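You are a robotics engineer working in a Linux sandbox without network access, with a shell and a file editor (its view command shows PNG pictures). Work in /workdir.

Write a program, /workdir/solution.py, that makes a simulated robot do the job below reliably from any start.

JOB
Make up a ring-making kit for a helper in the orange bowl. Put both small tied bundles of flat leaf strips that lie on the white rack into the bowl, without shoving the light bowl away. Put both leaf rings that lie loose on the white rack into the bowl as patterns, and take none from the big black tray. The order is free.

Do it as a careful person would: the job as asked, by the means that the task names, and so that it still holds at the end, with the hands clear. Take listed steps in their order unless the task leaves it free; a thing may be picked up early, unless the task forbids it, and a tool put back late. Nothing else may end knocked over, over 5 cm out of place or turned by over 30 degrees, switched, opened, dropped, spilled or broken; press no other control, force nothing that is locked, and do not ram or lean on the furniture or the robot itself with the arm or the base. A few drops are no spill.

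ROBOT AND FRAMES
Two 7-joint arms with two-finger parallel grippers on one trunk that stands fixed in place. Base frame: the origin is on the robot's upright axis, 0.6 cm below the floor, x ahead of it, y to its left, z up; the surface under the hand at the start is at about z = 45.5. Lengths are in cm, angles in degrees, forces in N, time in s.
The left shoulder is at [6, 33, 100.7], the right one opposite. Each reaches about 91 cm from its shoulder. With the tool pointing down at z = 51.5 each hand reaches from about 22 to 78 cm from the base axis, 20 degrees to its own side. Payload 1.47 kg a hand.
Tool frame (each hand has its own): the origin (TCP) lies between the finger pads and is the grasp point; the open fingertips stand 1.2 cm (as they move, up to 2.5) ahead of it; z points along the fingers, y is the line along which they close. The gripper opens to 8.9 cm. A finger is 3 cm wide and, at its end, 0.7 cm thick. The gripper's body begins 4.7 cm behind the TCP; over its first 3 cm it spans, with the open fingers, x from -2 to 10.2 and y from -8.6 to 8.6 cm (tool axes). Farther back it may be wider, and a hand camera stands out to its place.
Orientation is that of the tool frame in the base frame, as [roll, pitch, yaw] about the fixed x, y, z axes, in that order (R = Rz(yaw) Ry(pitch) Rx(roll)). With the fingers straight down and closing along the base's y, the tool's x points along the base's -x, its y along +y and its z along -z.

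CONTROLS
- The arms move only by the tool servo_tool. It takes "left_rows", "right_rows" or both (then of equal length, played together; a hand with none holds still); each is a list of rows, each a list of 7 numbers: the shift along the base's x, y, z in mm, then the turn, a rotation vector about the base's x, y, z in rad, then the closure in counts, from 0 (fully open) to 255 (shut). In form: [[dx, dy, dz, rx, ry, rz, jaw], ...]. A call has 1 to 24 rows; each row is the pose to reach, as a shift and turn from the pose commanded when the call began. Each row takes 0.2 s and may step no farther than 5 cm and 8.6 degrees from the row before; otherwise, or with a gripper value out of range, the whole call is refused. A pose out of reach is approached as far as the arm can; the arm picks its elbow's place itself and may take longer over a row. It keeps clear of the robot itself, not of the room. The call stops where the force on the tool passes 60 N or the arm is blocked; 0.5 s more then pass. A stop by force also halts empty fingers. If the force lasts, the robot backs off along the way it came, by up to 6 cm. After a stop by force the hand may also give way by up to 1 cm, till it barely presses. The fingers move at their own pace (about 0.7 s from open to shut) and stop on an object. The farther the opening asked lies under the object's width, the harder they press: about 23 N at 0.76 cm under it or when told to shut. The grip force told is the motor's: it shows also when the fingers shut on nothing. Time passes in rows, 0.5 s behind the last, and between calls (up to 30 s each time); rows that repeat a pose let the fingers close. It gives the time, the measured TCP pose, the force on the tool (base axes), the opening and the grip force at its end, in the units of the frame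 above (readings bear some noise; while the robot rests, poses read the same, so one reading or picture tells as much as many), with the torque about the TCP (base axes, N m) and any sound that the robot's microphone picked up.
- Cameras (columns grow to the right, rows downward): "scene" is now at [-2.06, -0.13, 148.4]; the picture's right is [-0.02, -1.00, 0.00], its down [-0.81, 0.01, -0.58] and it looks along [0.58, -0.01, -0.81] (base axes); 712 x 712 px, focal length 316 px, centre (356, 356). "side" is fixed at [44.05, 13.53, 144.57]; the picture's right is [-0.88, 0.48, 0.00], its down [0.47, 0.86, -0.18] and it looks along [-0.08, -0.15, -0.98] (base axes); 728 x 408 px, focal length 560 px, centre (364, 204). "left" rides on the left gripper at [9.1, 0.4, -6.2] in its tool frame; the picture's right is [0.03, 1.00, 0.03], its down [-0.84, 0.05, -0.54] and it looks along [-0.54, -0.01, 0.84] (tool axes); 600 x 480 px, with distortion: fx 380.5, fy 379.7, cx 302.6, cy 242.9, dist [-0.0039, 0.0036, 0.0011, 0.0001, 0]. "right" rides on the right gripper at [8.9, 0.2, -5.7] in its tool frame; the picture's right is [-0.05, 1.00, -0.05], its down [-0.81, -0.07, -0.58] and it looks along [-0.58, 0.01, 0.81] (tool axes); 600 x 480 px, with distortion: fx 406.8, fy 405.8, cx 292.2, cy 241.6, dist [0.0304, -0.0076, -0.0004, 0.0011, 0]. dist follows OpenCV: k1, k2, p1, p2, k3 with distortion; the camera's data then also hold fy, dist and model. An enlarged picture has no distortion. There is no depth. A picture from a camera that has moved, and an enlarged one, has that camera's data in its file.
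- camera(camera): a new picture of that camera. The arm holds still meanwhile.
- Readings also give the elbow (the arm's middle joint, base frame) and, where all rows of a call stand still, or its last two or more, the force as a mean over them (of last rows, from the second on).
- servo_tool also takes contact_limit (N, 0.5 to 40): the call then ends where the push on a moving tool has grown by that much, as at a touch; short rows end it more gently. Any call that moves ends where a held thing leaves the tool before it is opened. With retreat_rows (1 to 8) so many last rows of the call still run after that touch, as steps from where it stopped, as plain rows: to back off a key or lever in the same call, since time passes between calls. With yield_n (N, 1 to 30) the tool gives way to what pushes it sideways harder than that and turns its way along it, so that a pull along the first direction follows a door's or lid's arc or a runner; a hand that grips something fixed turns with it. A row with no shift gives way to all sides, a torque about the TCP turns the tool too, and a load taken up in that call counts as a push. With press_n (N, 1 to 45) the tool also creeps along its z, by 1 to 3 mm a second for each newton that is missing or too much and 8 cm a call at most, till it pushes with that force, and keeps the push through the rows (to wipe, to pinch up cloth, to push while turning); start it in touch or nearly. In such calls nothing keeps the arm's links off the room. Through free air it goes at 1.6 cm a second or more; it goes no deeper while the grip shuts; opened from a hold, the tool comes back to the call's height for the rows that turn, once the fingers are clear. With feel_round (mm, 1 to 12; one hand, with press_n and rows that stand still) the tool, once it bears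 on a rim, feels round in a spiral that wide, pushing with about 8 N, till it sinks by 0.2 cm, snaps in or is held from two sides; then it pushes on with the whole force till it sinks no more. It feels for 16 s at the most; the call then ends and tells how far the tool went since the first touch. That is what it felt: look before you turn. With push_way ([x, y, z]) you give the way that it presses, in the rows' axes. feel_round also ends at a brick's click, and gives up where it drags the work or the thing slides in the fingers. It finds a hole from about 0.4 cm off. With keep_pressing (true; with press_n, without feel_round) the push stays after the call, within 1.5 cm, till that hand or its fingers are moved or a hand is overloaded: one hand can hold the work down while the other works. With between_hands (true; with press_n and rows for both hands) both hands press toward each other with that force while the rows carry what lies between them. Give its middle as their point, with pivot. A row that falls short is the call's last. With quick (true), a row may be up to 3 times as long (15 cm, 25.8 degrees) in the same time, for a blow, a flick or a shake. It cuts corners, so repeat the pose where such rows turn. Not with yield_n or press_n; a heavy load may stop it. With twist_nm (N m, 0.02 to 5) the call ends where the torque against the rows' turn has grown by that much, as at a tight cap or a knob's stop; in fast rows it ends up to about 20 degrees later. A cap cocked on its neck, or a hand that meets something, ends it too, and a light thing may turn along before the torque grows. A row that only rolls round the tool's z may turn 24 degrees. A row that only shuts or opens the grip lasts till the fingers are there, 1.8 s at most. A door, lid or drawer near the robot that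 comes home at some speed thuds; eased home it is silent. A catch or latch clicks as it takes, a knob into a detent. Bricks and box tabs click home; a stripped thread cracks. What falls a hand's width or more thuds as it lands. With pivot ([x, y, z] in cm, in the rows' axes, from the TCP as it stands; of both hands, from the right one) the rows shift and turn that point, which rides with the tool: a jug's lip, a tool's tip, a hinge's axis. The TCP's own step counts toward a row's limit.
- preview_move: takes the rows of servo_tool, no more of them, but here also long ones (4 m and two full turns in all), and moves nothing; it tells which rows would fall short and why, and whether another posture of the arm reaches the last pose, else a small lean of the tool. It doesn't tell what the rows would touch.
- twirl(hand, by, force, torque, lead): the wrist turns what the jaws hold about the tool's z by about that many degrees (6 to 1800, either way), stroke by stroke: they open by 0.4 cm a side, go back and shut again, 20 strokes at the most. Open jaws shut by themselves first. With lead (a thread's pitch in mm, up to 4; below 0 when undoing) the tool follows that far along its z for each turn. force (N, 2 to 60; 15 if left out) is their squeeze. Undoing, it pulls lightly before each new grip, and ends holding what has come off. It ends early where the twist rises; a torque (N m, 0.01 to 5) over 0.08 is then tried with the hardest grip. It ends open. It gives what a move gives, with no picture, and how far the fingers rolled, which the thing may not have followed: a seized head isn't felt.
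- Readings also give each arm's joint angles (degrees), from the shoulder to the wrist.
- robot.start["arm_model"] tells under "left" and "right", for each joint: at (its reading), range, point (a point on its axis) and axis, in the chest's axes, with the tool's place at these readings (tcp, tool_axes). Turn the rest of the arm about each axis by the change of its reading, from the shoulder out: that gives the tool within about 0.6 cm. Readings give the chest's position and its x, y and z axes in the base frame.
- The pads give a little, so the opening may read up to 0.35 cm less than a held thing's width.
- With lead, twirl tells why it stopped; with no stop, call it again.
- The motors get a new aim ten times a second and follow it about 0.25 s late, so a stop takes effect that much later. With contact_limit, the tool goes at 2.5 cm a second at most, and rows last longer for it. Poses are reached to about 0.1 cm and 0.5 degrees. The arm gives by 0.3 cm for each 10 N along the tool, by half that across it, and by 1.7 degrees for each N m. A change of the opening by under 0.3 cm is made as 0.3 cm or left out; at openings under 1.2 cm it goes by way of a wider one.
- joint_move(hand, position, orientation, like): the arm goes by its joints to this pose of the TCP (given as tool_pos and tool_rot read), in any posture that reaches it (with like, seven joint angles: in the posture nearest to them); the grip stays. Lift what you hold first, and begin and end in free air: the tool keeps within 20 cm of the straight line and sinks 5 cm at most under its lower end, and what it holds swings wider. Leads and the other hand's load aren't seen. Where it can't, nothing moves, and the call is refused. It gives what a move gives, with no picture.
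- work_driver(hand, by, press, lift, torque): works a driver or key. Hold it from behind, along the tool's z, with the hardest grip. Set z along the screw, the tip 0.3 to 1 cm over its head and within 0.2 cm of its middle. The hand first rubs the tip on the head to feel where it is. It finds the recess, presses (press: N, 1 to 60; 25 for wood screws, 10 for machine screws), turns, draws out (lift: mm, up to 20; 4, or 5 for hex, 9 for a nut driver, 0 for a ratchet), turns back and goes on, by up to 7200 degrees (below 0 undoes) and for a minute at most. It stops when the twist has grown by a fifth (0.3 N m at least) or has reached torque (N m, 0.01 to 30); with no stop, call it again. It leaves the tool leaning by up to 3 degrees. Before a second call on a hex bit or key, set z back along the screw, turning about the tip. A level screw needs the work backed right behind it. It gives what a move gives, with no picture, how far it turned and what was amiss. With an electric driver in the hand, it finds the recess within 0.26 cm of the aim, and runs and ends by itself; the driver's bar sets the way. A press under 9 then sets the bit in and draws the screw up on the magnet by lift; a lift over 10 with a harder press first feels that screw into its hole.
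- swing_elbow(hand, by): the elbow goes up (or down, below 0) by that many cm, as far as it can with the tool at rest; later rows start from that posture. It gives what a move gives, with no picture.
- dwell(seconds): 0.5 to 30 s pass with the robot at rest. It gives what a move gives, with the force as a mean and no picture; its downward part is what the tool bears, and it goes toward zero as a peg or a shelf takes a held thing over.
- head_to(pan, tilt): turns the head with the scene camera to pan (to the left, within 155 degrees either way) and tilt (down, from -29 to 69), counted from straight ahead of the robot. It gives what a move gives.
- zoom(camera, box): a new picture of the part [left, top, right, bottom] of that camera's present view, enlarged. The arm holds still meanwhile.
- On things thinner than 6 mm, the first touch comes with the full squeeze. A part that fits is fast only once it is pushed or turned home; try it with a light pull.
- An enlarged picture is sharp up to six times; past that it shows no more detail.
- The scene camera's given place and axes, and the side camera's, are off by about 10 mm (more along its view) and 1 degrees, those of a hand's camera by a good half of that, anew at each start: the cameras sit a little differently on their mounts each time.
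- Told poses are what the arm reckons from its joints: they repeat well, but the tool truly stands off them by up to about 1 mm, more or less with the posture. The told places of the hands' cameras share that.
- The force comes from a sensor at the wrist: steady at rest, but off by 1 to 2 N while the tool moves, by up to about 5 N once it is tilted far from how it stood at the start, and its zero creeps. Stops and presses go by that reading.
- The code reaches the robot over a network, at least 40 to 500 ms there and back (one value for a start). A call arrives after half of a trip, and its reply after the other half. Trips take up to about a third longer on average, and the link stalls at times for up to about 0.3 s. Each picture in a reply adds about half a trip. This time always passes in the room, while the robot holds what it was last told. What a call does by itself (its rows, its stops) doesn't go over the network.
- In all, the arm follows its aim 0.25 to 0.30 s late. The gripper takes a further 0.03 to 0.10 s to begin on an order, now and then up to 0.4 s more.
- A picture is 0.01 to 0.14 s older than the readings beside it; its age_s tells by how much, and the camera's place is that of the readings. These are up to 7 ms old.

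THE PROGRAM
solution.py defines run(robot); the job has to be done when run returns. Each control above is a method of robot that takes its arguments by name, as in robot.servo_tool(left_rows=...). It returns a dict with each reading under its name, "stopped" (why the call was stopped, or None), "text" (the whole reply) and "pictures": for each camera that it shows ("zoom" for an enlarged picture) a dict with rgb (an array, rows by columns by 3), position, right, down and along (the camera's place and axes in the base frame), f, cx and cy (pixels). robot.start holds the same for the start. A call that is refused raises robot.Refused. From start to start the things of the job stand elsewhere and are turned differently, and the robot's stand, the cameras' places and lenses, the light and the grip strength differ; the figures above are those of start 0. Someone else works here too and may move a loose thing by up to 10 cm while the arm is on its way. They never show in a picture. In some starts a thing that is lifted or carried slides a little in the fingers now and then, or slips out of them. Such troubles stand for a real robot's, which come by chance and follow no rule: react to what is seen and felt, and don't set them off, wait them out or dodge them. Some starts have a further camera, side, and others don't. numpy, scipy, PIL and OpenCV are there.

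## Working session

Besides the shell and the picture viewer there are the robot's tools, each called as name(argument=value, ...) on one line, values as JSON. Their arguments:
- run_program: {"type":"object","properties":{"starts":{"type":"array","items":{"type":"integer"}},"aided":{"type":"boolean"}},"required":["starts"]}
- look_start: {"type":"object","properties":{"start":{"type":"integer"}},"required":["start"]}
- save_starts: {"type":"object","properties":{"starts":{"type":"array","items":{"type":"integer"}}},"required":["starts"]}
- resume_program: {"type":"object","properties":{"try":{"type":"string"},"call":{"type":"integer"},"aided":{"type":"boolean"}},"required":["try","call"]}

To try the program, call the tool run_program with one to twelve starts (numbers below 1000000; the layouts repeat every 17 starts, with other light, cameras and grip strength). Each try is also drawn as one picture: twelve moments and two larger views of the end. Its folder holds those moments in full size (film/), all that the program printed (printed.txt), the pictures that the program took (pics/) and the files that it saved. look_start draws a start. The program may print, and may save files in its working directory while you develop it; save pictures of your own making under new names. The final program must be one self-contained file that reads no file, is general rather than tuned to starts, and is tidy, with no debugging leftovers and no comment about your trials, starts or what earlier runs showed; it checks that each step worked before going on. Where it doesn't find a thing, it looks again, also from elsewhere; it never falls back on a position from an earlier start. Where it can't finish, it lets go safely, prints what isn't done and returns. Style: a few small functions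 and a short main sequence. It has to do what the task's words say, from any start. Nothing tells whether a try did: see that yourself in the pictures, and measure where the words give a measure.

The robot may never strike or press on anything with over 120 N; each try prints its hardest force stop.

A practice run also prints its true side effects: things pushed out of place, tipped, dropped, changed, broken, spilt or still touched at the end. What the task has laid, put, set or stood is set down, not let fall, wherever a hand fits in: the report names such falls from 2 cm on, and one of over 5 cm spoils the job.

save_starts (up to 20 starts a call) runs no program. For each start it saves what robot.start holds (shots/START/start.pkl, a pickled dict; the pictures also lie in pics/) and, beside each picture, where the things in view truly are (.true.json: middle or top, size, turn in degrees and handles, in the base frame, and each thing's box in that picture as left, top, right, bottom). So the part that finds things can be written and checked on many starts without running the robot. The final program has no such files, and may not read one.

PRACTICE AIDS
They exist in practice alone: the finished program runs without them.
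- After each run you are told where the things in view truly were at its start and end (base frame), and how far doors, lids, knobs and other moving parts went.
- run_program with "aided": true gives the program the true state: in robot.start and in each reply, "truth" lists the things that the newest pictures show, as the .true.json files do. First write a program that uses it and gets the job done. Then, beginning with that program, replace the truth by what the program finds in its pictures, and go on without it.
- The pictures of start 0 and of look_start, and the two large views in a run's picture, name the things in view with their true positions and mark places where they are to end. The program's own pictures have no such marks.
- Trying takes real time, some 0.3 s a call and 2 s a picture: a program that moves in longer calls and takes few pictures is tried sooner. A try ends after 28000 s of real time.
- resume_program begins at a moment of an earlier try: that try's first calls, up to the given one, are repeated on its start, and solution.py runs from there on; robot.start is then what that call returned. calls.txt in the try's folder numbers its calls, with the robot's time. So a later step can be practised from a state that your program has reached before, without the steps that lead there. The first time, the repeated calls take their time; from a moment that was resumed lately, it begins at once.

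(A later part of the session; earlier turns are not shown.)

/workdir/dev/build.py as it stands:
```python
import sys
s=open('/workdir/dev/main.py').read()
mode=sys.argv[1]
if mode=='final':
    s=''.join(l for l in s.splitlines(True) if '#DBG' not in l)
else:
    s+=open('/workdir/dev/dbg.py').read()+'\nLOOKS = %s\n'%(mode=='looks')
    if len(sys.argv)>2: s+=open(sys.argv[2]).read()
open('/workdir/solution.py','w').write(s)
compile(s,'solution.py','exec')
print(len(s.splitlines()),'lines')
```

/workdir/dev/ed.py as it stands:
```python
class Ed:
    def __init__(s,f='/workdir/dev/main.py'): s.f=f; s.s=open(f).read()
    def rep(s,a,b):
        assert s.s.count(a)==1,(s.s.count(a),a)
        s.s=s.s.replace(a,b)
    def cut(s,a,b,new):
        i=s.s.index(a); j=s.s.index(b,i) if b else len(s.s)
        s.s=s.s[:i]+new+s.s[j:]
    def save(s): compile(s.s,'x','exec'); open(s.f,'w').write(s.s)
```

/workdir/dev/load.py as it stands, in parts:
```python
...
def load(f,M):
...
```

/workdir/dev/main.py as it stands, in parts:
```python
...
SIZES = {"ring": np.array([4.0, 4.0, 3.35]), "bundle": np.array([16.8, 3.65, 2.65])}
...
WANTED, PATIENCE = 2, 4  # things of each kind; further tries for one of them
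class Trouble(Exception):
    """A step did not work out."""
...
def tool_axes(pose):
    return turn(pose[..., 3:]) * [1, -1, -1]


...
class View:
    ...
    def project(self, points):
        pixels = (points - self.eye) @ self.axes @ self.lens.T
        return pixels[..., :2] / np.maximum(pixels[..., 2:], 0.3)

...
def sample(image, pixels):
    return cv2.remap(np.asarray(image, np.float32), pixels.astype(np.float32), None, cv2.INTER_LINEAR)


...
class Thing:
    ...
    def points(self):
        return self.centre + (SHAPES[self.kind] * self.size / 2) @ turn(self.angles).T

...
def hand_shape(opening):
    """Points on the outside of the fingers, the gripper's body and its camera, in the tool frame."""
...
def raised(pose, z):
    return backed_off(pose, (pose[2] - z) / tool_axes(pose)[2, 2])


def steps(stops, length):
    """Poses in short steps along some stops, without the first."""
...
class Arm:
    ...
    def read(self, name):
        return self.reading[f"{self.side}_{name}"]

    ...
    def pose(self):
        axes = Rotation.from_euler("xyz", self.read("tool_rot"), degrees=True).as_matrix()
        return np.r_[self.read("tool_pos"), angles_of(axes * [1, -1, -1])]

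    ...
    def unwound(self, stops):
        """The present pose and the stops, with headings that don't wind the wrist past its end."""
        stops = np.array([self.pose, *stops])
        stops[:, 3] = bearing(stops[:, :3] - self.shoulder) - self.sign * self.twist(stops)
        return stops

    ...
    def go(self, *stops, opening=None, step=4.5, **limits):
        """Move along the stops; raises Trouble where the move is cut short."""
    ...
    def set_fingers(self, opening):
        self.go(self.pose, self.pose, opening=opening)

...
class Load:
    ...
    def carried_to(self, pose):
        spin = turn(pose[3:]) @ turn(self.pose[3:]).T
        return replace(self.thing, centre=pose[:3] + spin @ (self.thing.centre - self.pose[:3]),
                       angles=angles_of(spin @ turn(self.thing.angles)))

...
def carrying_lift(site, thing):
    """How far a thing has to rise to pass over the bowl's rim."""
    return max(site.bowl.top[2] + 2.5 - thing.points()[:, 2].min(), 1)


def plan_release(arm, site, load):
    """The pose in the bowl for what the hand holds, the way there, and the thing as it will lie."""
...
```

resume_program(try="037_start41", call=103, aided=true)

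```text
start 41: the program ran to its end; ended at 685 s after 274 calls; force stops 0; side effects: none; picture: runs/043_start41/film.png
truly, at the start (base frame, cm): fresh strip bundle middle [37.1, -0.3, 43.9], turned 22.0 degrees; orange bowl middle [34.7, 23.0, 45.6], turned -91.0 degrees; fresh strip bundle middle [35.2, 6.5, 43.9], turned 17.0 degrees; leaf ring middle [53.3, 0.8, 44.3], turned -85.0 degrees; leaf ring middle [65.5, 2.8, 44.4], turned -86.0 degrees; leaf strip middle [59.7, 40.0, 53.3], turned -82.0 degrees; leaf strip middle [63.4, 37.8, 54.1], turned -107.0 degrees; leaf strip middle [63.5, 34.6, 53.8], turned -80.0 degrees; leaf strip middle [63.2, 36.1, 53.6], turned -63.0 degrees; leaf strip middle [60.5, 27.6, 53.6], turned -116.0 degrees; leaf strip middle [57.2, 38.1, 50.9], turned -77.0 degrees; leaf strip middle [57.0, 29.7, 51.0], turned -85.0 degrees; leaf strip middle [63.9, 27.9, 53.9], turned -65.0 degrees; leaf strip middle [64.9, 38.8, 53.5], turned -23.0 degrees; leaf strip middle [68.9, 36.1, 55.1], turned -116.0 degrees; leaf strip middle [66.9, 29.9, 53.7], turned -99.0 degrees
truly, at the end (base frame, cm): fresh strip bundle middle [32.0, 22.7, 48.1], turned 60.0 degrees; orange bowl middle [34.9, 23.0, 45.6], turned -91.0 degrees; fresh strip bundle middle [36.6, 21.4, 48.1], turned 70.0 degrees; leaf ring middle [32.9, 21.2, 45.1], turned 84.0 degrees; leaf ring middle [36.3, 20.6, 44.9], turned -163.0 degrees; leaf strip middle [57.0, 29.7, 51.0], turned -85.0 degrees; leaf strip middle [60.5, 27.6, 53.6], turned -116.0 degrees; leaf strip middle [57.2, 38.1, 50.9], turned -77.0 degrees; leaf strip middle [63.9, 27.9, 53.9], turned -65.0 degrees; leaf strip middle [59.7, 40.0, 53.3], turned -82.0 degrees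; leaf strip middle [63.5, 34.6, 53.8], turned -80.0 degrees; leaf strip middle [63.2, 36.1, 53.6], turned -63.0 degrees; leaf strip middle [63.4, 37.8, 54.1], turned -107.0 degrees; cabbage seedling middle [43.9, 37.7, 49.3], turned -86.0 degrees; big strip bundle middle [58.6, 31.3, 46.9], turned -83.0 degrees; leaf strip middle [66.0, 26.9, 53.2], turned -165.0 degrees
Looking again: the ring had to be drawn into the open
Looking again: the ring had to be drawn into the open
solution.py:1027: UserWarning: Gimbal lock detected. Setting third angle to zero since it is not possible to uniquely determine all angles.
  wall = replace(load.carried_to(arm.pose), size=load.thing.size * [0.95, 0.95, 0.5]).points()
Looking again: the bundle or the bowl is no longer where it was
Both rings and both bundles are in the bowl.
```

```bash
cd /workdir/dev && python3 - <<'EOF'
from ed import Ed
e=Ed()
e.rep('''    wall = replace(load.carried_to(arm.pose), size=load.thing.size * [0.95, 0.95, 0.5]).points()
    leaf, seen = sample(view.layers, view.project(wall[None]))[0].T
''','''    wall = arm.pose[:3] + load.on_tool([0.95, 0.95, 0.5]) @ tool_axes(arm.pose).T
    leaf, seen = sample(view.layers, view.project(wall[None]))[0].T
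''')
e.rep('''    def shape(self):
        held = (self.thing.points() - self.pose[:3]) @ tool_axes(self.pose)
        return np.concatenate([hand_shape(self.thing.size[1]), held])
''','''    def on_tool(self, scale=1):
        """Its points in the tool frame."""
        return (replace(self.thing, size=self.thing.size * scale).points() - self.pose[:3]) @ tool_axes(self.pose)

    def shape(self):
        return np.concatenate([hand_shape(self.thing.size[1]), self.on_tool()])
''')
e.rep('WANTED, PATIENCE = 2, 4','WANTED, PATIENCE = 2, 6')
e.save()
EOF
cat > drops.py <<'EOF'


# test only: let go of some loads on the way
_carry = carry
_D = {"n": {"ring": 0, "bundle": 0}}
def carry(arm, site, load):
    if "rng" not in _D:
        _D["rng"] = np.random.default_rng(int(1000 * abs(arm.mount[0]) + 100 * site.floor))
        _D["which"] = {k: _D["rng"].integers(2) for k in SIZES}
    kind = load.thing.kind; k = _D["n"][kind]; _D["n"][kind] += 1
    if k != _D["which"][kind]:
        return _carry(arm, site, load)
    share = _D["rng"].uniform(-0.5, 0.85)
    arm.go(raised(arm.pose, arm.pose[2] + min(1 + share, 1) * carrying_lift(site, load.thing)), step=1.5)
    if share > 0:
        path = steps(arm.unwound(plan_release(arm, site, load)[1]), 3)
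        arm.go(*path[:int(share * len(path)) + 1], step=3.5)
    was = arm.asked_opening
    arm.set_fingers(arm.read("opening") + 1.1); arm.set_fingers(was)
    raise Trouble("TEST DROP of the %s at %.2f" % (kind, share))
EOF
cd ..; cp dev/main.py dev/main_v7.py; python3 dev/build.py looks dev/drops.py; tail -3 solution.py
```

```text
1264 lines
    was = arm.asked_opening
    arm.set_fingers(arm.read("opening") + 1.1); arm.set_fingers(was)
    raise Trouble("TEST DROP of the %s at %.2f" % (kind, share))
```

run_program(starts=[44,45,46,47,48,49], aided=true)

```text
start 44: the program ran to its end; ended at 426 s after 263 calls; force stops 0; side effects: fresh strip bundle was let fall 3 cm into its place; picture: runs/044_start44/film.png
truly, at the start (base frame, cm): fresh strip bundle middle [60.8, 37.1, 45.3], turned 67.0 degrees; orange bowl middle [38.9, 35.6, 47.1], turned -2.0 degrees; fresh strip bundle middle [52.0, 35.4, 45.3], turned 74.0 degrees; leaf ring middle [61.2, 50.8, 45.8], turned 2.0 degrees; leaf ring middle [63.1, 64.3, 45.8], turned -2.0 degrees; leaf strip middle [35.4, 58.7, 52.6], turned -1.0 degrees; leaf strip middle [37.8, 62.0, 55.2], turned -32.0 degrees; leaf strip middle [26.8, 59.7, 52.4], turned 7.0 degrees; leaf strip middle [25.2, 62.4, 54.9], turned 2.0 degrees; leaf strip middle [37.8, 65.3, 55.5], turned 19.0 degrees; leaf strip middle [27.8, 65.9, 55.7], turned -23.0 degrees; cabbage seedling middle [23.6, 46.1, 53.1], turned -2.0 degrees; cabbage seedling middle [25.9, 46.5, 50.7], turned -2.0 degrees; long-leaved seedling middle [23.5, 41.0, 53.1], turned -2.0 degrees; leaf strip middle [18.2, 60.6, 52.7], turned 19.0 degrees; cabbage seedling middle [22.6, 35.6, 49.7], turned -2.0 degrees
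truly, at the end (base frame, cm): fresh strip bundle middle [36.7, 34.7, 49.6], turned 81.0 degrees; orange bowl middle [38.6, 35.6, 47.1], turned -2.0 degrees; fresh strip bundle middle [43.6, 34.3, 51.4], turned 91.0 degrees; leaf ring middle [34.7, 34.5, 47.0], turned 127.0 degrees; leaf ring middle [40.5, 33.9, 46.4], turned -44.0 degrees; leaf strip middle [37.8, 62.0, 55.2], turned -32.0 degrees; leaf strip middle [35.4, 58.7, 52.6], turned -1.0 degrees; leaf strip middle [37.8, 65.3, 55.5], turned 19.0 degrees; leaf strip middle [39.1, 67.4, 54.8], turned -81.0 degrees; leaf strip middle [36.2, 68.6, 55.3], turned -15.0 degrees; big strip bundle middle [33.9, 60.4, 48.4], turned 1.0 degrees; leaf strip middle [39.9, 69.5, 55.6], turned -41.0 degrees; leaf strip middle [43.0, 70.1, 55.8], turned -51.0 degrees; cabbage seedling middle [25.9, 46.5, 50.7], turned -2.0 degrees; leaf strip middle [35.1, 71.6, 56.6], turned -31.0 degrees; leaf strip middle [30.2, 71.1, 56.7], turned -32.0 degrees
Looking again: TEST DROP of the ring at 0.18
Looking again: TEST DROP of the bundle at 0.71
Both rings and both bundles are in the bowl.

start 45: the program ran to its end; ended at 462 s after 337 calls; force stops 0; side effects: strip was pushed out of place; picture: runs/044_start45/film.png
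truly, at the start (base frame, cm): fresh strip bundle middle [35.5, -7.1, 44.2], turned -6.0 degrees; orange bowl middle [37.8, 17.6, 45.9], turned -90.0 degrees; fresh strip bundle middle [43.7, 1.4, 44.2], turned -15.0 degrees; leaf ring middle [51.8, -8.1, 44.6], turned -82.0 degrees; leaf ring middle [64.8, -7.8, 44.7], turned -95.0 degrees; leaf ring middle [44.0, -20.0, 50.1], turned 168.0 degrees; leaf ring middle [51.5, -32.5, 51.0], turned -11.0 degrees; leaf ring middle [52.0, -24.1, 48.5], turned -162.0 degrees; leaf ring middle [47.3, -23.0, 48.5], turned 37.0 degrees; leaf ring middle [50.7, -28.4, 48.7], turned 116.0 degrees; leaf ring middle [38.4, -24.8, 51.5], turned 0.0 degrees; leaf ring middle [51.5, -18.1, 47.9], turned 84.0 degrees; leaf ring middle [55.8, -29.5, 48.8], turned -128.0 degrees; leaf ring middle [64.1, -27.7, 51.4], turned 79.0 degrees; leaf ring middle [43.8, -31.8, 50.6], turned 164.0 degrees; leaf ring middle [41.7, -22.6, 48.1], turned 17.0 degrees
truly, at the end (base frame, cm): fresh strip bundle middle [39.4, 21.1, 49.1], turned 0.0 degrees; orange bowl middle [37.8, 17.5, 45.9], turned -90.0 degrees; fresh strip bundle middle [36.4, 15.6, 48.1], turned 13.0 degrees; leaf ring middle [38.4, 20.0, 45.3], turned -76.0 degrees; leaf ring middle [35.3, 18.4, 45.4], turned -57.0 degrees; leaf strip middle [63.7, 17.9, 53.8], turned -125.0 degrees; leaf strip middle [60.6, 20.6, 51.2], turned -93.0 degrees; leaf strip middle [67.2, 17.9, 54.2], turned -74.0 degrees; leaf strip middle [69.2, 16.5, 53.4], turned -174.0 degrees; leaf strip middle [67.8, 24.3, 54.0], turned -89.0 degrees; leaf strip middle [71.3, 15.6, 54.2], turned -134.0 degrees; leaf strip middle [55.9, 6.0, 43.7], turned 3.0 degrees; leaf strip middle [70.5, 19.2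, 53.9], turned -108.0 degrees; leaf strip middle [70.8, 17.1, 53.6], turned -79.0 degrees; leaf strip middle [62.1, 28.8, 51.1], turned -86.0 degrees; leaf strip middle [53.7, 4.4, 43.4], turned 6.0 degrees
Looking again: TEST DROP of the ring at -0.19
Looking again: the bundle or the bowl is no longer where it was
Looking again: TEST DROP of the bundle at -0.39
Both rings and both bundles are in the bowl.

start 46: the program ran to its end; ended at 766 s after 517 calls; force stops 0; side effects: bench bundle was dropped, not set down; fresh strip bundle was let fall 6 cm into its place; picture: runs/044_start46/film.png
truly, at the start (base frame, cm): fresh strip bundle middle [38.5, -10.1, 45.7], turned 6.0 degrees; orange bowl middle [37.9, 13.0, 47.5], turned -91.0 degrees; fresh strip bundle middle [38.7, -0.2, 45.7], turned -12.0 degrees; leaf ring middle [52.6, -12.7, 46.1], turned -100.0 degrees; leaf ring middle [67.8, -10.9, 46.2], turned -91.0 degrees; leaf strip middle [64.9, 14.8, 55.7], turned -121.0 degrees; leaf strip middle [68.3, 14.9, 56.0], turned -70.0 degrees; leaf strip middle [68.5, 21.7, 55.9], turned -85.0 degrees; leaf strip middle [68.3, 23.3, 55.7], turned -68.0 degrees; leaf strip middle [68.7, 25.0, 56.2], turned -112.0 degrees; leaf strip middle [71.6, 16.6, 55.8], turned -104.0 degrees; leaf strip middle [74.7, 17.8, 57.1], turned -120.0 degrees; leaf strip middle [70.5, 13.7, 55.3], turned -170.0 degrees; leaf strip middle [74.1, 22.8, 57.2], turned -121.0 degrees; leaf strip middle [72.1, 14.3, 55.5], turned -75.0 degrees; leaf strip middle [72.7, 12.9, 56.1], turned -130.0 degrees
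truly, at the end (base frame, cm): fresh strip bundle middle [34.8, 15.3, 50.0], turned 91.0 degrees; orange bowl middle [37.9, 13.0, 47.5], turned -90.0 degrees; fresh strip bundle middle [38.7, 9.8, 49.5], turned -87.0 degrees; leaf ring middle [53.5, 11.5, 46.3], turned -140.0 degrees; leaf ring middle [40.2, 17.8, 48.2], turned -31.0 degrees; leaf ring middle [47.7, -25.0, 51.7], turned 172.0 degrees; leaf ring middle [56.1, -28.5, 50.1], turned -157.0 degrees; leaf ring middle [55.2, -22.5, 49.4], turned 89.0 degrees; leaf ring middle [51.3, -27.8, 50.0], turned 41.0 degrees; leaf ring middle [68.6, -31.3, 53.0], turned 83.0 degrees; leaf ring middle [56.3, -37.1, 52.6], turned -7.0 degrees; leaf ring middle [55.1, -33.0, 50.2], turned 121.0 degrees; leaf ring middle [60.4, -33.7, 50.4], turned -124.0 degrees; leaf ring middle [42.5, -30.3, 53.1], turned 4.0 degrees; leaf ring middle [67.4, -29.1, 49.8], turned -121.0 degrees; leaf ring middle [48.8, -22.9, 48.5], turned -137.0 degrees
Looking again: TEST DROP of the ring at 0.62
Looking again: the bundle has shifted in the fingers
Looking again: TEST DROP of the bundle at 0.62
Looking again: the right hand has no clear way to what is left
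Looking again: the left hand has no clear way to what is left
Looking again: the right hand has no clear way to what is left
Looking again: the left hand has no clear way to what is left
Looking again: the right hand has no clear way to what is left
Looking again: the left hand has no clear way to what is left
Stopping: the right hand has no clear way to what is left
Not in the bowl: ring.

start 47: the program ran to its end; ended at 653 s after 376 calls; force stops 0; side effects: none; picture: runs/044_start47/film.png
truly, at the start (base frame, cm): fresh strip bundle middle [30.6, -14.1, 46.0], turned 8.0 degrees; orange bowl middle [34.2, 8.8, 47.9], turned -101.0 degrees; fresh strip bundle middle [38.4, -5.0, 46.0], turned -176.0 degrees; leaf ring middle [49.9, -14.1, 46.4], turned -76.0 degrees; leaf ring middle [63.5, -15.9, 46.4], turned -94.0 degrees; leaf strip middle [62.2, 10.5, 56.6], turned -125.0 degrees; leaf strip middle [65.5, 10.2, 56.9], turned -73.0 degrees; leaf strip middle [67.6, 8.8, 56.2], turned -173.0 degrees; leaf strip middle [69.8, 7.8, 57.1], turned -133.0 degrees; leaf strip middle [69.1, 11.9, 56.8], turned -107.0 degrees; leaf strip middle [70.4, 4.8, 57.4], turned -143.0 degrees; leaf strip middle [69.3, 9.4, 56.4], turned -79.0 degrees; leaf strip middle [66.1, 17.8, 56.8], turned -88.0 degrees; leaf strip middle [72.2, 12.8, 58.1], turned -123.0 degrees; leaf strip middle [58.7, 13.1, 53.8], turned -93.0 degrees; leaf strip middle [66.1, 19.4, 56.6], turned -72.0 degrees
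truly, at the end (base frame, cm): fresh strip bundle middle [31.5, 7.0, 50.7], turned -31.0 degrees; orange bowl middle [34.3, 8.8, 47.9], turned -100.0 degrees; fresh strip bundle middle [34.7, 11.8, 50.5], turned 137.0 degrees; leaf ring middle [31.3, 7.8, 47.3], turned 164.0 degrees; leaf ring middle [33.3, 11.7, 47.0], turned -25.0 degrees; leaf strip middle [62.2, 10.5, 56.6], turned -125.0 degrees; leaf strip middle [58.7, 13.1, 53.8], turned -93.0 degrees; leaf strip middle [65.5, 10.2, 56.9], turned -73.0 degrees; leaf strip middle [67.6, 8.8, 56.2], turned -173.0 degrees; leaf strip middle [66.1, 17.8, 56.8], turned -88.0 degrees; leaf strip middle [69.8, 7.8, 57.1], turned -133.0 degrees; leaf strip middle [69.3, 9.4, 56.4], turned -79.0 degrees; leaf strip middle [69.1, 11.9, 56.8], turned -107.0 degrees; leaf strip middle [70.4, 4.8, 57.4], turned -143.0 degrees; leaf strip middle [60.2, 22.4, 53.9], turned -85.0 degrees; big strip bundle middle [60.7, 14.7, 49.3], turned -91.0 degrees
Looking again: TEST DROP of the ring at -0.09
Looking again: TEST DROP of the bundle at 0.03
Looking again: the bundle has shifted in the fingers
Both rings and both bundles are in the bowl.

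start 48: the program ran to its end; ended at 636 s after 440 calls; force stops 0; side effects: bench bundle on the floor; picture: runs/044_start48/film.png
truly, at the start (base frame, cm): fresh strip bundle middle [36.3, -7.4, 46.5], turned -11.0 degrees; orange bowl middle [35.6, 14.5, 48.3], turned -78.0 degrees; fresh strip bundle middle [36.0, 0.0, 46.5], turned 0.0 degrees; leaf ring middle [51.5, -5.4, 46.9], turned -105.0 degrees; leaf ring middle [66.8, -5.8, 47.1], turned -88.0 degrees; leaf ring middle [56.5, -33.0, 53.6], turned -4.0 degrees; leaf ring middle [55.8, -24.3, 51.0], turned -154.0 degrees; leaf ring middle [47.1, -21.2, 52.7], turned 175.0 degrees; leaf ring middle [68.8, -26.5, 54.0], turned 86.0 degrees; leaf ring middle [55.1, -29.0, 51.2], turned 124.0 degrees; leaf ring middle [50.9, -23.8, 50.9], turned 44.0 degrees; leaf ring middle [60.5, -29.4, 51.3], turned -121.0 degrees; leaf ring middle [54.6, -18.2, 50.4], turned 92.0 degrees; leaf ring middle [48.4, -33.3, 53.1], turned 171.0 degrees; leaf ring middle [42.0, -26.9, 54.1], turned 7.0 degrees; leaf strip middle [62.4, 20.4, 56.6], turned -118.0 degrees
truly, at the end (base frame, cm): fresh strip bundle middle [32.8, 6.1, 1.9], turned 31.0 degrees; orange bowl middle [35.6, 14.5, 48.3], turned -78.0 degrees; fresh strip bundle middle [36.5, 12.7, 50.5], turned -101.0 degrees; leaf ring middle [33.0, 13.1, 47.8], turned -120.0 degrees; leaf ring middle [33.5, 16.7, 48.0], turned -6.0 degrees; leaf ring middle [56.5, -33.0, 53.6], turned -4.0 degrees; leaf ring middle [55.8, -24.3, 51.0], turned -154.0 degrees; leaf ring middle [68.8, -26.5, 54.0], turned 86.0 degrees; leaf ring middle [60.5, -29.4, 51.3], turned -121.0 degrees; leaf ring middle [55.1, -29.0, 51.2], turned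 124.0 degrees; leaf ring middle [47.1, -21.2, 52.7], turned 175.0 degrees; leaf ring middle [50.9, -23.8, 50.9], turned 44.0 degrees; leaf ring middle [54.6, -18.2, 50.4], turned 92.0 degrees; leaf ring middle [48.4, -33.3, 53.1], turned 171.0 degrees; leaf ring middle [67.4, -24.2, 50.8], turned -118.0 degrees; leaf ring middle [63.2, -25.3, 49.3], turned -154.0 degrees
Looking again: stopped in row 5 (right hand): the held thing left the tool; the commanded pose is now the measured one
Looking again: TEST DROP of the bundle at 0.59
Looking again: no further bundle shows on the rack
Looking again: no further bundle shows on the rack
Looking again: no further bundle shows on the rack
Looking again: no further bundle shows on the rack
Looking again: no further bundle shows on the rack
Stopping: no further bundle shows on the rack
Not in the bowl: bundle.

start 49: the program ran to its end; ended at 867 s after 521 calls; force stops 0; side effects: none; picture: runs/044_start49/film.png
truly, at the start (base frame, cm): fresh strip bundle middle [36.8, -14.4, 46.1], turned -16.0 degrees; orange bowl middle [40.3, 7.0, 47.9], turned -80.0 degrees; fresh strip bundle middle [37.0, -6.4, 46.1], turned 1.0 degrees; leaf ring middle [52.9, -15.5, 46.6], turned -93.0 degrees; leaf ring middle [67.3, -18.3, 46.6], turned -96.0 degrees; leaf ring middle [39.9, -35.2, 53.6], turned -1.0 degrees; leaf ring middle [45.6, -30.4, 52.2], turned 166.0 degrees; leaf ring middle [37.4, -42.2, 54.5], turned -167.0 degrees; leaf ring middle [45.2, -42.4, 52.6], turned 163.0 degrees; leaf ring middle [40.5, -30.3, 51.2], turned 59.0 degrees; leaf strip middle [66.8, 8.0, 56.4], turned -127.0 degrees; leaf ring middle [49.0, -33.5, 50.4], turned 35.0 degrees; leaf ring middle [43.3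, -32.9, 50.1], turned 16.0 degrees; leaf ring middle [53.0, -43.4, 53.0], turned -13.0 degrees; leaf strip middle [70.2, 7.7, 56.8], turned -75.0 degrees; leaf strip middle [71.1, 14.9, 56.6], turned -90.0 degrees
truly, at the end (base frame, cm): fresh strip bundle middle [37.4, 5.7, 51.1], turned -44.0 degrees; orange bowl middle [40.3, 7.0, 47.9], turned -81.0 degrees; fresh strip bundle middle [41.4, 9.8, 50.7], turned -55.0 degrees; leaf ring middle [38.6, 5.2, 47.4], turned 151.0 degrees; leaf ring middle [39.4, 9.0, 47.2], turned -35.0 degrees; leaf strip middle [66.8, 8.0, 56.4], turned -127.0 degrees; leaf strip middle [63.6, 10.8, 53.7], turned -95.0 degrees; leaf strip middle [70.2, 7.7, 56.8], turned -75.0 degrees; leaf strip middle [72.3, 6.2, 56.0], turned -175.0 degrees; leaf strip middle [74.4, 5.2, 56.8], turned -135.0 degrees; leaf strip middle [71.1, 14.9, 56.6], turned -90.0 degrees; leaf strip middle [74.8, 2.0, 57.1], turned -145.0 degrees; leaf strip middle [74.0, 6.7, 56.2], turned -81.0 degrees; leaf strip middle [73.8, 9.1, 56.6], turned -109.0 degrees; big strip bundle middle [65.5, 12.2, 49.3], turned -93.0 degrees; leaf strip middle [57.5, -4.3, 45.0], turned -5.0 degrees
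Looking again: TEST DROP of the ring at -0.08
Looking again: TEST DROP of the bundle at 0.04
Looking again: the bundle or the bowl is no longer where it was
Looking again: the bundle had to be drawn into the open
Looking again: stopped in row 3 (right hand): the force on the tool changed by as much as was asked; the commanded pose now lies on the row's line, as far along as the tool got
Looking again: the bundle had to be drawn into the open
Looking again: the bundle had to be drawn into the open
Both rings and both bundles are in the bowl.
```

```bash
cd /workdir; python3 dev/build.py final; wc -l solution.py; ls runs | tail -30; ls dev
```

```text
1166 lines
1166 solution.py
025_start106
026_start106
027_start106
028_start106
029_start106
030_start106
031_start106
032_start106
033_start106
034_start106
035_start106
036_start106
037_start106
037_start108
037_start110
037_start19
037_start26
037_start41
037_start42
037_start43
038_start41
039_start106
040_start41
043_start41
044_start44
044_start45
044_start46
044_start47
044_start48
044_start49
base.py
build.py
cam.py
clouds.py
collect.py
data.py
dbg.py
drops.py
ed.py
exp_close.py
exp_lift.py
exp_one.py
exp_rep.py
fake.py
falls.py
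final_v1.py
gap.py
gap2.py
gap3.py
gap4.py
held.py
load.py
main.py
main_v1.py
main_v2.py
main_v3.py
main_v4.py
main_v5.py
main_v6.py
main_v7.py
mont.py
p1.py
p1_old.py
p2.py
redetect.py
remeasure.py
resid.py
ringgrips.py
rl.py
sizes.py
sizes2.py
slides.py
stub.py
t1.py
t10.py
t11.py
t2.py
t3.py
t4.py
t5.py
t6.py
t7.py
t8.py
t9.py
tallmaps.py
trayplot.py
vis.py
```

```bash
cd /workdir; sed -n 1,420p dev/main.py
```

```text
"""Put the two loose leaf rings and the two tied strip bundles into the orange bowl.

Lengths are in cm and angles in degrees, in the base frame. A tool pose is
[x, y, z, heading, roll, pitch]: heading is where the hand's camera stands out to,
roll tilts the closing line, and pitch swings the fingers toward the heading.
"""
import contextlib
import copy
import itertools
from dataclasses import dataclass, replace

import cv2
import numpy as np
from scipy import ndimage
from scipy.optimize import least_squares, minimize
from scipy.spatial.transform import Rotation

UP = np.array([0.0, 0.0, 1.0])
FULL_OPENING, TRUNK_RADIUS = 8.89, 17.0
EASY_POSTURE = [-18, 0, 0, 140, 0, 40, -118]
HOVER = 6.5  # how far before a grip the hand slows down
CAMERA_ON_TOOL, CAMERA_AIM = np.array([9.0, 0.0, -6.0]), 24.0  # aimed a little beside the fingers
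SURVEY_HEIGHT = 39.0
# Camera place and aim, from the bowl toward the rack's back and toward the tray, and the wrist's twist.
SURVEY = [((3, -6), (2, -7), 80), ((-2, 0), (0, -2), 130), ((-2, 11), (0, 8), 95), ((0, 23), (2, 20), 60),
          ((6, 33), (7, 24), 110), ((12, 22), (12, 20), 135), ((12, 7), (12, 4), 100), ((17, -2), (17, 1), 75),
          ((22, 10), (26, 13), 55), ((25, 21), (30, 19), 45), ((22, 33), (27, 23), 70)]
# Length, width and height of the things, for a bowl of 10 cm radius.
SIZES = {"ring": np.array([4.0, 4.0, 3.35]), "bundle": np.array([16.8, 3.65, 2.65])}
SHAPES = {"ring": np.array([(np.cos(a), np.sin(a), z) for a in np.arange(18) * np.pi / 9 for z in (-1, 1)]),
          "bundle": np.array(list(itertools.product(np.linspace(-1, 1, 25), (-1, 0, 1), (-1, 1))))}
# The bowl's inside: radii as shares of the rim's radius, and heights as shares of the rim's height.
BOWL_PROFILE = (0.39, 0.53, 0.68, 0.74, 0.96), (0.115, 0.185, 0.28, 0.345, 1.0)
GRIPS = {"ring": (0.91, 0.88), "bundle": (0.5,)}  # the openings to try, as shares of the width; rings crush
HARDEST_GRIP, SLIDING_PUSH = {"ring": 10, "bundle": 60}, {"ring": 2, "bundle": 5}  # in N
HOPELESS = 40  # the cost from which on a pose is not tried
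WANTED, PATIENCE = 2, 6  # things of each kind; further tries for one of them


class Trouble(Exception):
    """A step did not work out."""


class OutOfReach(Trouble):
    """This hand finds no way to a thing."""


class FellShort(Trouble):
    """The arm did not get where it was sent."""


# ---------------------------------------------------------------- geometry

def unit(degrees):
    return np.array([np.cos(np.radians(degrees)), np.sin(np.radians(degrees)), 0.0])


def bearing(vector):
    return np.degrees(np.arctan2(vector[..., 1], vector[..., 0]))


def wrap(degrees):
    return (degrees + 180) % 360 - 180


def turn(angles):
    return Rotation.from_euler("ZXY", np.asarray(angles) * [1, 1, -1], degrees=True).as_matrix()


def angles_of(turns):
    return Rotation.from_matrix(turns).as_euler("ZXY", degrees=True) * [1, 1, -1]


def tool_axes(pose):
    return turn(pose[..., 3:]) * [1, -1, -1]


def tip_lead(opening):
    """How far the fingertips stand ahead of the TCP."""
    return np.interp(opening, [0, 2, 3.7, 5.4, 6.8, 8.9], [2.45, 2.5, 2.4, 2.2, 1.9, 1.2])


def lattice(*axes):
    return np.stack(np.meshgrid(*axes, indexing="ij"), -1).reshape(-1, len(axes))


# ---------------------------------------------------------------- pictures

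class View:
    """A picture without lens distortion, with the pose of its camera."""

    def __init__(self, picture):
        self.lens = np.array([[picture["f"], 0, picture["cx"]],
                              [0, picture.get("fy", picture["f"]), picture["cy"]], [0, 0, 1.0]])
        distortion = np.array(picture.get("dist", np.zeros(5)), float)
        rgb = np.ascontiguousarray(picture["rgb"], np.uint8)
        self.rgb = cv2.undistort(rgb, self.lens, distortion)
        self.valid = cv2.undistort(np.full(rgb.shape[:2], 255, np.uint8), self.lens, distortion) // 255
        self.told_eye = np.array(picture["position"], float)
        self.told_turn = Rotation.from_matrix(np.array([picture[k] for k in ("right", "down", "along")]).T)
        self.remount(np.zeros(6))

    def remount(self, error):
        self.eye = self.told_eye + self.told_turn.apply(error[:3])
        self.axes = (self.told_turn * Rotation.from_rotvec(error[3:], degrees=True)).as_matrix()

    def mask_fingers(self, pose, opening):
        for side in (-1, 1):
            corners = [[x, side * (opening / 2 + y), tip_lead(opening) - back] for x in (-1.8, 1.8)
                       for y, back in ((-0.4, -0.4), (1.2, -0.4), (1.9, 3.5), (4, 5), (-0.4, 5))]
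            pixels = self.project(pose[:3] + corners @ tool_axes(pose).T)
            cv2.fillConvexPoly(self.valid, cv2.convexHull(pixels.astype(np.int32)), 0)

    def white(self):
        """The colour cast, from the palest pixels."""
        pixels = self.rgb[self.rgb.max(2) < 250].astype(float)
        pale = np.median(pixels[pixels.min(1) >= np.percentile(pixels.min(1), 92)], 0) + 1
        return pale / pale.mean()

    def classify(self, white):
        rgb = cv2.GaussianBlur((self.rgb / white).astype(np.float32), (0, 0), 0.9)
        red, green, blue = cv2.split(rgb)
        hue, saturation, value = cv2.split(cv2.cvtColor(rgb, cv2.COLOR_RGB2HSV))
        self.greenness = (green - 0.75 * red - 0.25 * blue) / (green + 15)
        self.redness = red - green
        self.orange = (hue > 12) & (hue < 52) & (saturation > 0.55) & (value > 55)
        self.light = np.log(rgb.mean(2) + 20)
        self.layers = np.dstack([np.clip(self.greenness, 0, 0.13), self.valid])

    def discount_bowl(self, bowl):
        """Inside the rim, where the light turns leaves brown, count what is not orange as leaf."""
        rim = bowl.top + SHAPES["ring"] * [bowl.radius - 0.4, bowl.radius - 0.4, 0]
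        inside = filled(self.project(rim), self.valid.shape) > 0
        if np.sum(inside & self.orange) > 100:
            share = self.redness[inside] / np.median(self.redness[inside & self.orange])
            self.layers[inside, 0] = np.clip(0.2 * (0.7 - share), 0, 0.11)

    def project(self, points):
        pixels = (points - self.eye) @ self.axes @ self.lens.T
        return pixels[..., :2] / np.maximum(pixels[..., 2:], 0.3)

    def rays(self, pixels):
        rays = np.c_[pixels, np.ones(len(pixels))] @ np.linalg.inv(self.lens).T @ self.axes.T
        return rays / np.linalg.norm(rays, axis=1, keepdims=True)

    def on_level(self, pixels, z):
        rays = self.rays(pixels)
        return self.eye + rays * ((z - self.eye[2]) / np.minimum(rays[:, 2], -0.05))[:, None]

    def level_map(self, z):
        """The homography from x, y at height z to pixels."""
        return self.lens @ self.axes.T @ np.c_[np.eye(3)[:, :2], z * UP - self.eye]


def sample(image, pixels):
    return cv2.remap(np.asarray(image, np.float32), pixels.astype(np.float32), None, cv2.INTER_LINEAR)


def filled(pixels, shape):
    """A mask of the convex hull of some pixels."""
    return cv2.fillConvexPoly(np.zeros(shape, np.uint8), cv2.convexHull((16 * pixels).astype(np.int32)), 1, shift=4)


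def blend(views, images, points):
    """The mean of the views' images at a grid of points."""
    total = count = 0
    for view, image in zip(views, images):
        pixels = view.project(points)
        seen = sample(view.valid, pixels)
        total, count = total + seen * sample(image, pixels), count + seen
    return total / np.maximum(count, min(len(views), 1.5))


def level_grid(centre, reach, cell, heading=0.0):
    """Points round a centre; the first index runs along the heading, the second to its left."""
    steps = np.arange(-round(reach / cell), round(reach / cell) + 1) * cell
    return centre + steps[:, None, None] * unit(heading) + steps[None, :, None] * unit(heading + 90)


def mount_error(views):
    """The shift and turn of a hand's camera that make its pictures agree with one another."""
    sift = cv2.SIFT_create(2500, contrastThreshold=0.015)
    found = [(v, *sift.detectAndCompute(cv2.cvtColor(v.rgb, cv2.COLOR_RGB2GRAY), v.valid)) for v in views]
    pairs = []
    for (a, keys_a, looks_a), (b, keys_b, looks_b) in itertools.combinations(found, 2):
        if 4 < np.linalg.norm(a.eye - b.eye) < 28 and min(len(keys_a), len(keys_b)) > 10:
            matches = [keys_a[m.queryIdx].pt + keys_b[m.trainIdx].pt
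                       for m, other in cv2.BFMatcher().knnMatch(looks_a, looks_b, k=2)
                       if m.distance < 0.75 * other.distance]
            pairs.append((a, b, np.reshape(matches, (-1, 4))))

    def misses(error):
        for view in views:
            view.remount(error)
        out = [0.5 * error]
        for a, b, pixels in pairs:
            normals = np.cross(a.rays(pixels[:, :2]), b.eye - a.eye)
            out.append(400 * np.sum(normals * b.rays(pixels[:, 2:]), 1) / np.linalg.norm(normals, axis=1))
        return np.concatenate(out)

    error = np.zeros(6)
    for scale in (8, 3, 1):
        error = least_squares(misses, error, loss="cauchy", f_scale=scale).x
    return error


# ---------------------------------------------------------------- the bowl and the workplace

@dataclass
class Bowl:
    top: np.ndarray  # the middle of the rim
    radius: float


def orange_outlines(view):
    mask = cv2.morphologyEx(view.orange.astype(np.uint8), cv2.MORPH_OPEN, np.ones((3, 3)))
    return [c[:, 0] for c in cv2.findContours(mask, cv2.RETR_EXTERNAL, cv2.CHAIN_APPROX_NONE)[0] if len(c) > 60]


def spot_bowl(view, z):
    """The roundest orange patch of a bowl's size in a head picture, put at height z."""
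    best, best_fill = None, 0.65
    for outline in orange_outlines(view):
        flat = view.on_level(outline, z)[:, :2].astype(np.float32)
        centre, radius = cv2.minEnclosingCircle(flat)
        fill = cv2.contourArea(flat) / (np.pi * radius ** 2)
        if 6.5 < radius < 13 and np.hypot(*centre) < 100 and fill > best_fill:
            best, best_fill = Bowl(np.r_[centre, z], radius), fill
    return best


def back_of(bowl, heading):
    """The direction along the tray's rim that leads away from the robot."""
    along = unit(heading + 90)
    return along if along @ bowl.top > 0 else -along


def spot_tray(view, bowl):
    """A point on the tray's near rim, and the heading across it: a long dark band
    with the pale rack before it and nothing but leaves behind it."""
    cell, reach = 0.5, 70
    grey = view.greenness < 0.05
    bright = np.percentile(sample(view.light, view.project(level_grid(bowl.top, 22, cell))), 93)
    cues = [grey & (view.light > bright - 0.5) & (view.greenness > -0.04), grey & (view.light < bright - 0.7),
            np.clip((view.greenness - 0.035) / 0.08, 0, 1)]
    across, gaps = np.arange(0, reach, cell), np.arange(14, 44, cell)

    def band(cue, start, end):
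        return np.array([cue[(across >= gap + start) & (across < gap + end)].mean() for gap in gaps])

    best = (-np.inf, None, None)
    for heading in range(0, 360, 2):
        along = np.arange(-8, 36, cell)[:, None] * back_of(bowl, heading)
        pixels = view.project(bowl.top + across[:, None, None] * unit(heading) + along)
        pale, dark, leaf = (sample(cue, pixels).mean(1) for cue in cues)
        score = band(pale, -9, -3) * band(dark, 0, 1) * np.maximum(band(leaf - 3 * pale, 2, 26), 0) ** 2
        if score.max() > best[0]:
            best = (score.max(), bowl.top + gaps[np.argmax(score)] * unit(heading), heading)
    return best[1:]


def fit_bowl(views, guess, known_size=False):
    """The rim's circle from the edges of the orange patches; None if too little of it shows."""
    edges = []
    for view in views:
        inner = cv2.erode(view.valid, np.ones((7, 7)), borderValue=0)
        patches = [o for o in orange_outlines(view) if cv2.contourArea(o) > 1500 and
                   np.linalg.norm(view.on_level(o, guess.top[2]).mean(0) - guess.top) < 18]
        if patches:
            pixels = np.concatenate(patches)
            hull = cv2.polylines(np.zeros_like(inner), [cv2.convexHull(pixels)], True, 1, 5)
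            edges.append((view, pixels[(inner * hull)[pixels[:, 1], pixels[:, 0]] > 0]))
    if sum(len(pixels) for _, pixels in edges) < 80:
        return None
    start = np.r_[guess.top, guess.radius]

    def spokes(free):
        circle = np.r_[free, start[len(free):]]
        return np.concatenate([v.on_level(pixels, circle[2]) for v, pixels in edges]) - circle[:3], circle

    def misses(free):
        lines, circle = spokes(free)
        return np.linalg.norm(lines, axis=1) - circle[3]

    def arc(free):
        return 10 * len(np.unique(bearing(spokes(free)[0][abs(misses(free)) < 0.35]) // 10))

    free = start[:2 if known_size else 4]
    for scale in (3, 0.6, 0.15):
        free = least_squares(misses, free, loss="cauchy", f_scale=scale).x
    circle = spokes(free)[1]
    if arc(free) >= 100 and 7 < circle[3] < 13:
        return Bowl(circle[:3], circle[3])
    return guess if known_size and arc(start) >= 60 else None


def rack_height(views, centre, bowl):
    """The level under the bowl's rim at which the rack's bars coincide in all views."""
    bars = [v.light - cv2.GaussianBlur(v.light, (0, 0), 10) for v in views]
    levels = bowl.top[2] - np.arange(3.5, 10, 0.08)
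    return max(levels, key=lambda z: np.var(blend(views, bars, level_grid(np.r_[centre[:2], z], 12, 0.2))))


def stereo_heights(view, others, floor):
    """The height of what each pixel of the halved view shows; NaN where the others don't confirm it."""
    def halved(image):
        return cv2.resize(image.astype(np.float32), None, fx=0.5, fy=0.5, interpolation=cv2.INTER_AREA)

    def mean(image):
        return cv2.blur(image, (5, 5))

    half = np.array([[0.5, 0, -0.25], [0, 0.5, -0.25], [0, 0, 1]])
    own = halved(view.light) - 4
    own_mean, own_spread = mean(own), mean(own * own) - mean(own) ** 2
    layers = [(other, halved(other.light) - 4, halved(other.valid)) for other in others]
    best, heights = np.full_like(own, 0.6), np.full_like(own, np.nan)
    for z in floor + SURVEY_HEIGHT - 1 / np.linspace(1 / (SURVEY_HEIGHT + 1), 1 / (SURVEY_HEIGHT - 19), 100):
        first = second = np.zeros_like(own)
        for other, *images in layers:
            warp = half @ other.level_map(z) @ np.linalg.inv(half @ view.level_map(z))
            light, seen = (cv2.warpPerspective(image, warp, own.shape[::-1], flags=cv2.INTER_LINEAR | cv2.WARP_INVERSE_MAP)
                           for image in images)
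            level = mean(light)
            likeness = 2 * (mean(light * own) - level * own_mean) / (mean(light * light) - level ** 2 + own_spread + 1e-4)
            likeness *= mean(seen) > 0.99
            first, second = np.maximum(first, likeness), np.maximum(second, np.minimum(first, likeness))
        score = mean(first + second) / 2 + (0.15 if abs(z - floor) < 0.4 else 0)
        heights[score > best] = z
        best = np.maximum(best, score)
    return np.where(mean(halved(view.valid)) > 0.99, heights, np.nan)


def point_cloud(views, floor):
    """Surface points, and for each the number of views that agree on it and its greenness."""
    maps = [stereo_heights(v, sorted(views, key=lambda o: np.linalg.norm(o.eye - v.eye))[1:6], floor) for v in views]
    points = np.concatenate([v.on_level(np.argwhere(np.isfinite(m))[:, ::-1] * 2 + 0.5, m[np.isfinite(m)])
                             for v, m in zip(views, maps)])
    greenness = np.concatenate([v.greenness[::2, ::2][np.isfinite(m)] for v, m in zip(views, maps)])
    votes = sum(abs(ndimage.map_coordinates(m, v.project(points).T[::-1] / 2 - 0.25, order=0) - points[:, 2]) < 0.45
                for v, m in zip(views, maps))
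    return points[votes >= 2], votes[votes >= 2], greenness[votes >= 2]


def fit_tray(points, floor, rim, heading):
    """Refine the tray's near rim: the longest level line of points near the rough one.
    Gives a point on its outer top edge and the heading across it."""
    near = points[(abs((points - rim) @ unit(heading)) < 7) & (abs(points[:, 2] - floor - 8.5) < 3.5)] - rim
    best = (0, None, None)
    for angle in heading + np.arange(-10, 10.1, 0.5):
        cells = np.c_[near @ unit(angle), near[:, 2] + rim[2] - floor, near @ unit(angle + 90)]
        counts, (across, high, _) = np.histogramdd(cells, (np.arange(-7, 7, 0.25), np.arange(5, 12, 0.25), np.arange(-40, 40, 1.5)))
        length = np.minimum(ndimage.uniform_filter(counts, (3, 3, 1)), 0.5).sum(2)
        i, j = np.unravel_index(np.argmax(length), length.shape)
        if length[i, j] > best[0]:
            best = (length[i, j], angle, cells[(abs(cells[:, 0] - across[i]) < 1.5) & (abs(cells[:, 1] - high[j] - 0.12) < 0.5)])
    length, angle, cells = best
    if length < 5:
        raise Trouble("the tray's rim is not in the pictures")
    edge = rim + unit(angle) * (np.median(cells[:, 0]) - 0.9)
    return np.r_[edge[:2], floor + np.median(cells[:, 1])], angle


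class Site:
    """The workplace as measured: the rack's height, the bowl, the tray's rim, the room round them, the things."""
    CELL, REACH, TALL = 0.5, 60, 19.0

    def __init__(self, views, bowl, rim, heading):
        self.bowl, self.rim, self.heading, self.things = fit_bowl(views, bowl), rim, heading, []
        if self.bowl is None:
            raise Trouble("the bowl is not in the hand's pictures")
        self.measure(views)
        self.update(views)

    @property
    def back(self):
        return back_of(self.bowl, self.heading)

    def measure(self, views):
        self.floor = rack_height(views, self.rim - 12 * unit(self.heading) + 10 * self.back, self.bowl)
        points, votes, greenness = point_cloud(views, self.floor)
        self.rim, self.heading = fit_tray(points[(votes >= 3) & (greenness < 0.04)], self.floor, self.rim, self.heading)
        self.centre = np.r_[(self.rim - 15 * unit(self.heading) + 15 * self.back)[:2], self.floor]
        self.grid = level_grid(self.centre, self.REACH, self.CELL)
        self.room = self.CELL * ndimage.distance_transform_edt(~self.map_tall(points, votes))

    def map_tall(self, points, votes):
        """Where the crate, the plants and the wall stand; what wasn't seen to be low counts as tall."""
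        low, high = np.zeros((2, *self.grid.shape[:2]), bool)
        at_bowl = self.from_bowl(points) < self.bowl.radius + 2
        raised = points[:, 2] > np.where(at_bowl, self.bowl.top[2] + 1.5, self.floor + 4.2)
        for thing in self.things:
            raised &= thing.distance(points) > 2
        low[self.cells(points[~raised & (votes >= 3)])] = high[self.cells(points[raised])] = True
        known = (((self.grid - self.bowl.top) @ self.back < -self.bowl.radius) | (self.past_rim(self.grid) > -2)
                 | self.over_bowl(self.grid))
        patches, count = ndimage.label(ndimage.binary_dilation(high) & ~known)
        support = np.bincount(patches[self.cells(points[raised & (votes >= 3)])], minlength=count + 1)
        dbg("support", np.sort(support[1:])[::-1][:14]) #DBG
        unseen = ~(ndimage.binary_closing(low, iterations=2) | known | (self.past_rim(self.grid) > -12))
        tall = ndimage.binary_opening(unseen, iterations=5) | (support[patches] >= 110) & (patches > 0)
        return ndimage.binary_closing(np.pad(tall, 6, "edge"), iterations=6)[6:-6, 6:-6] & ~known

    def follow_bowl(self, views):
        """Find the bowl anew, with what it holds; False if the views show too little of it."""
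        bowl = fit_bowl(views, self.bowl, known_size=True)
        dbg("bowl now", bowl and bowl.top.round(2)) #DBG
        if bowl:
            for thing in self.things:
                thing.centre = thing.centre + (bowl.top - self.bowl.top) * self.over_bowl(thing.centre)
            for view in views:
                view.discount_bowl(bowl)
            self.bowl = bowl
        return bowl is not None

    def update(self, views):
        """Find all things anew. Those that were put into the bowl and are hidden there still count."""
        if not self.follow_bowl(views):
            raise Trouble("the bowl is no longer in sight")
        known, self.things = {kind: self.in_bowl(kind) for kind in SIZES}, []
        found = find_things(views, self)
```

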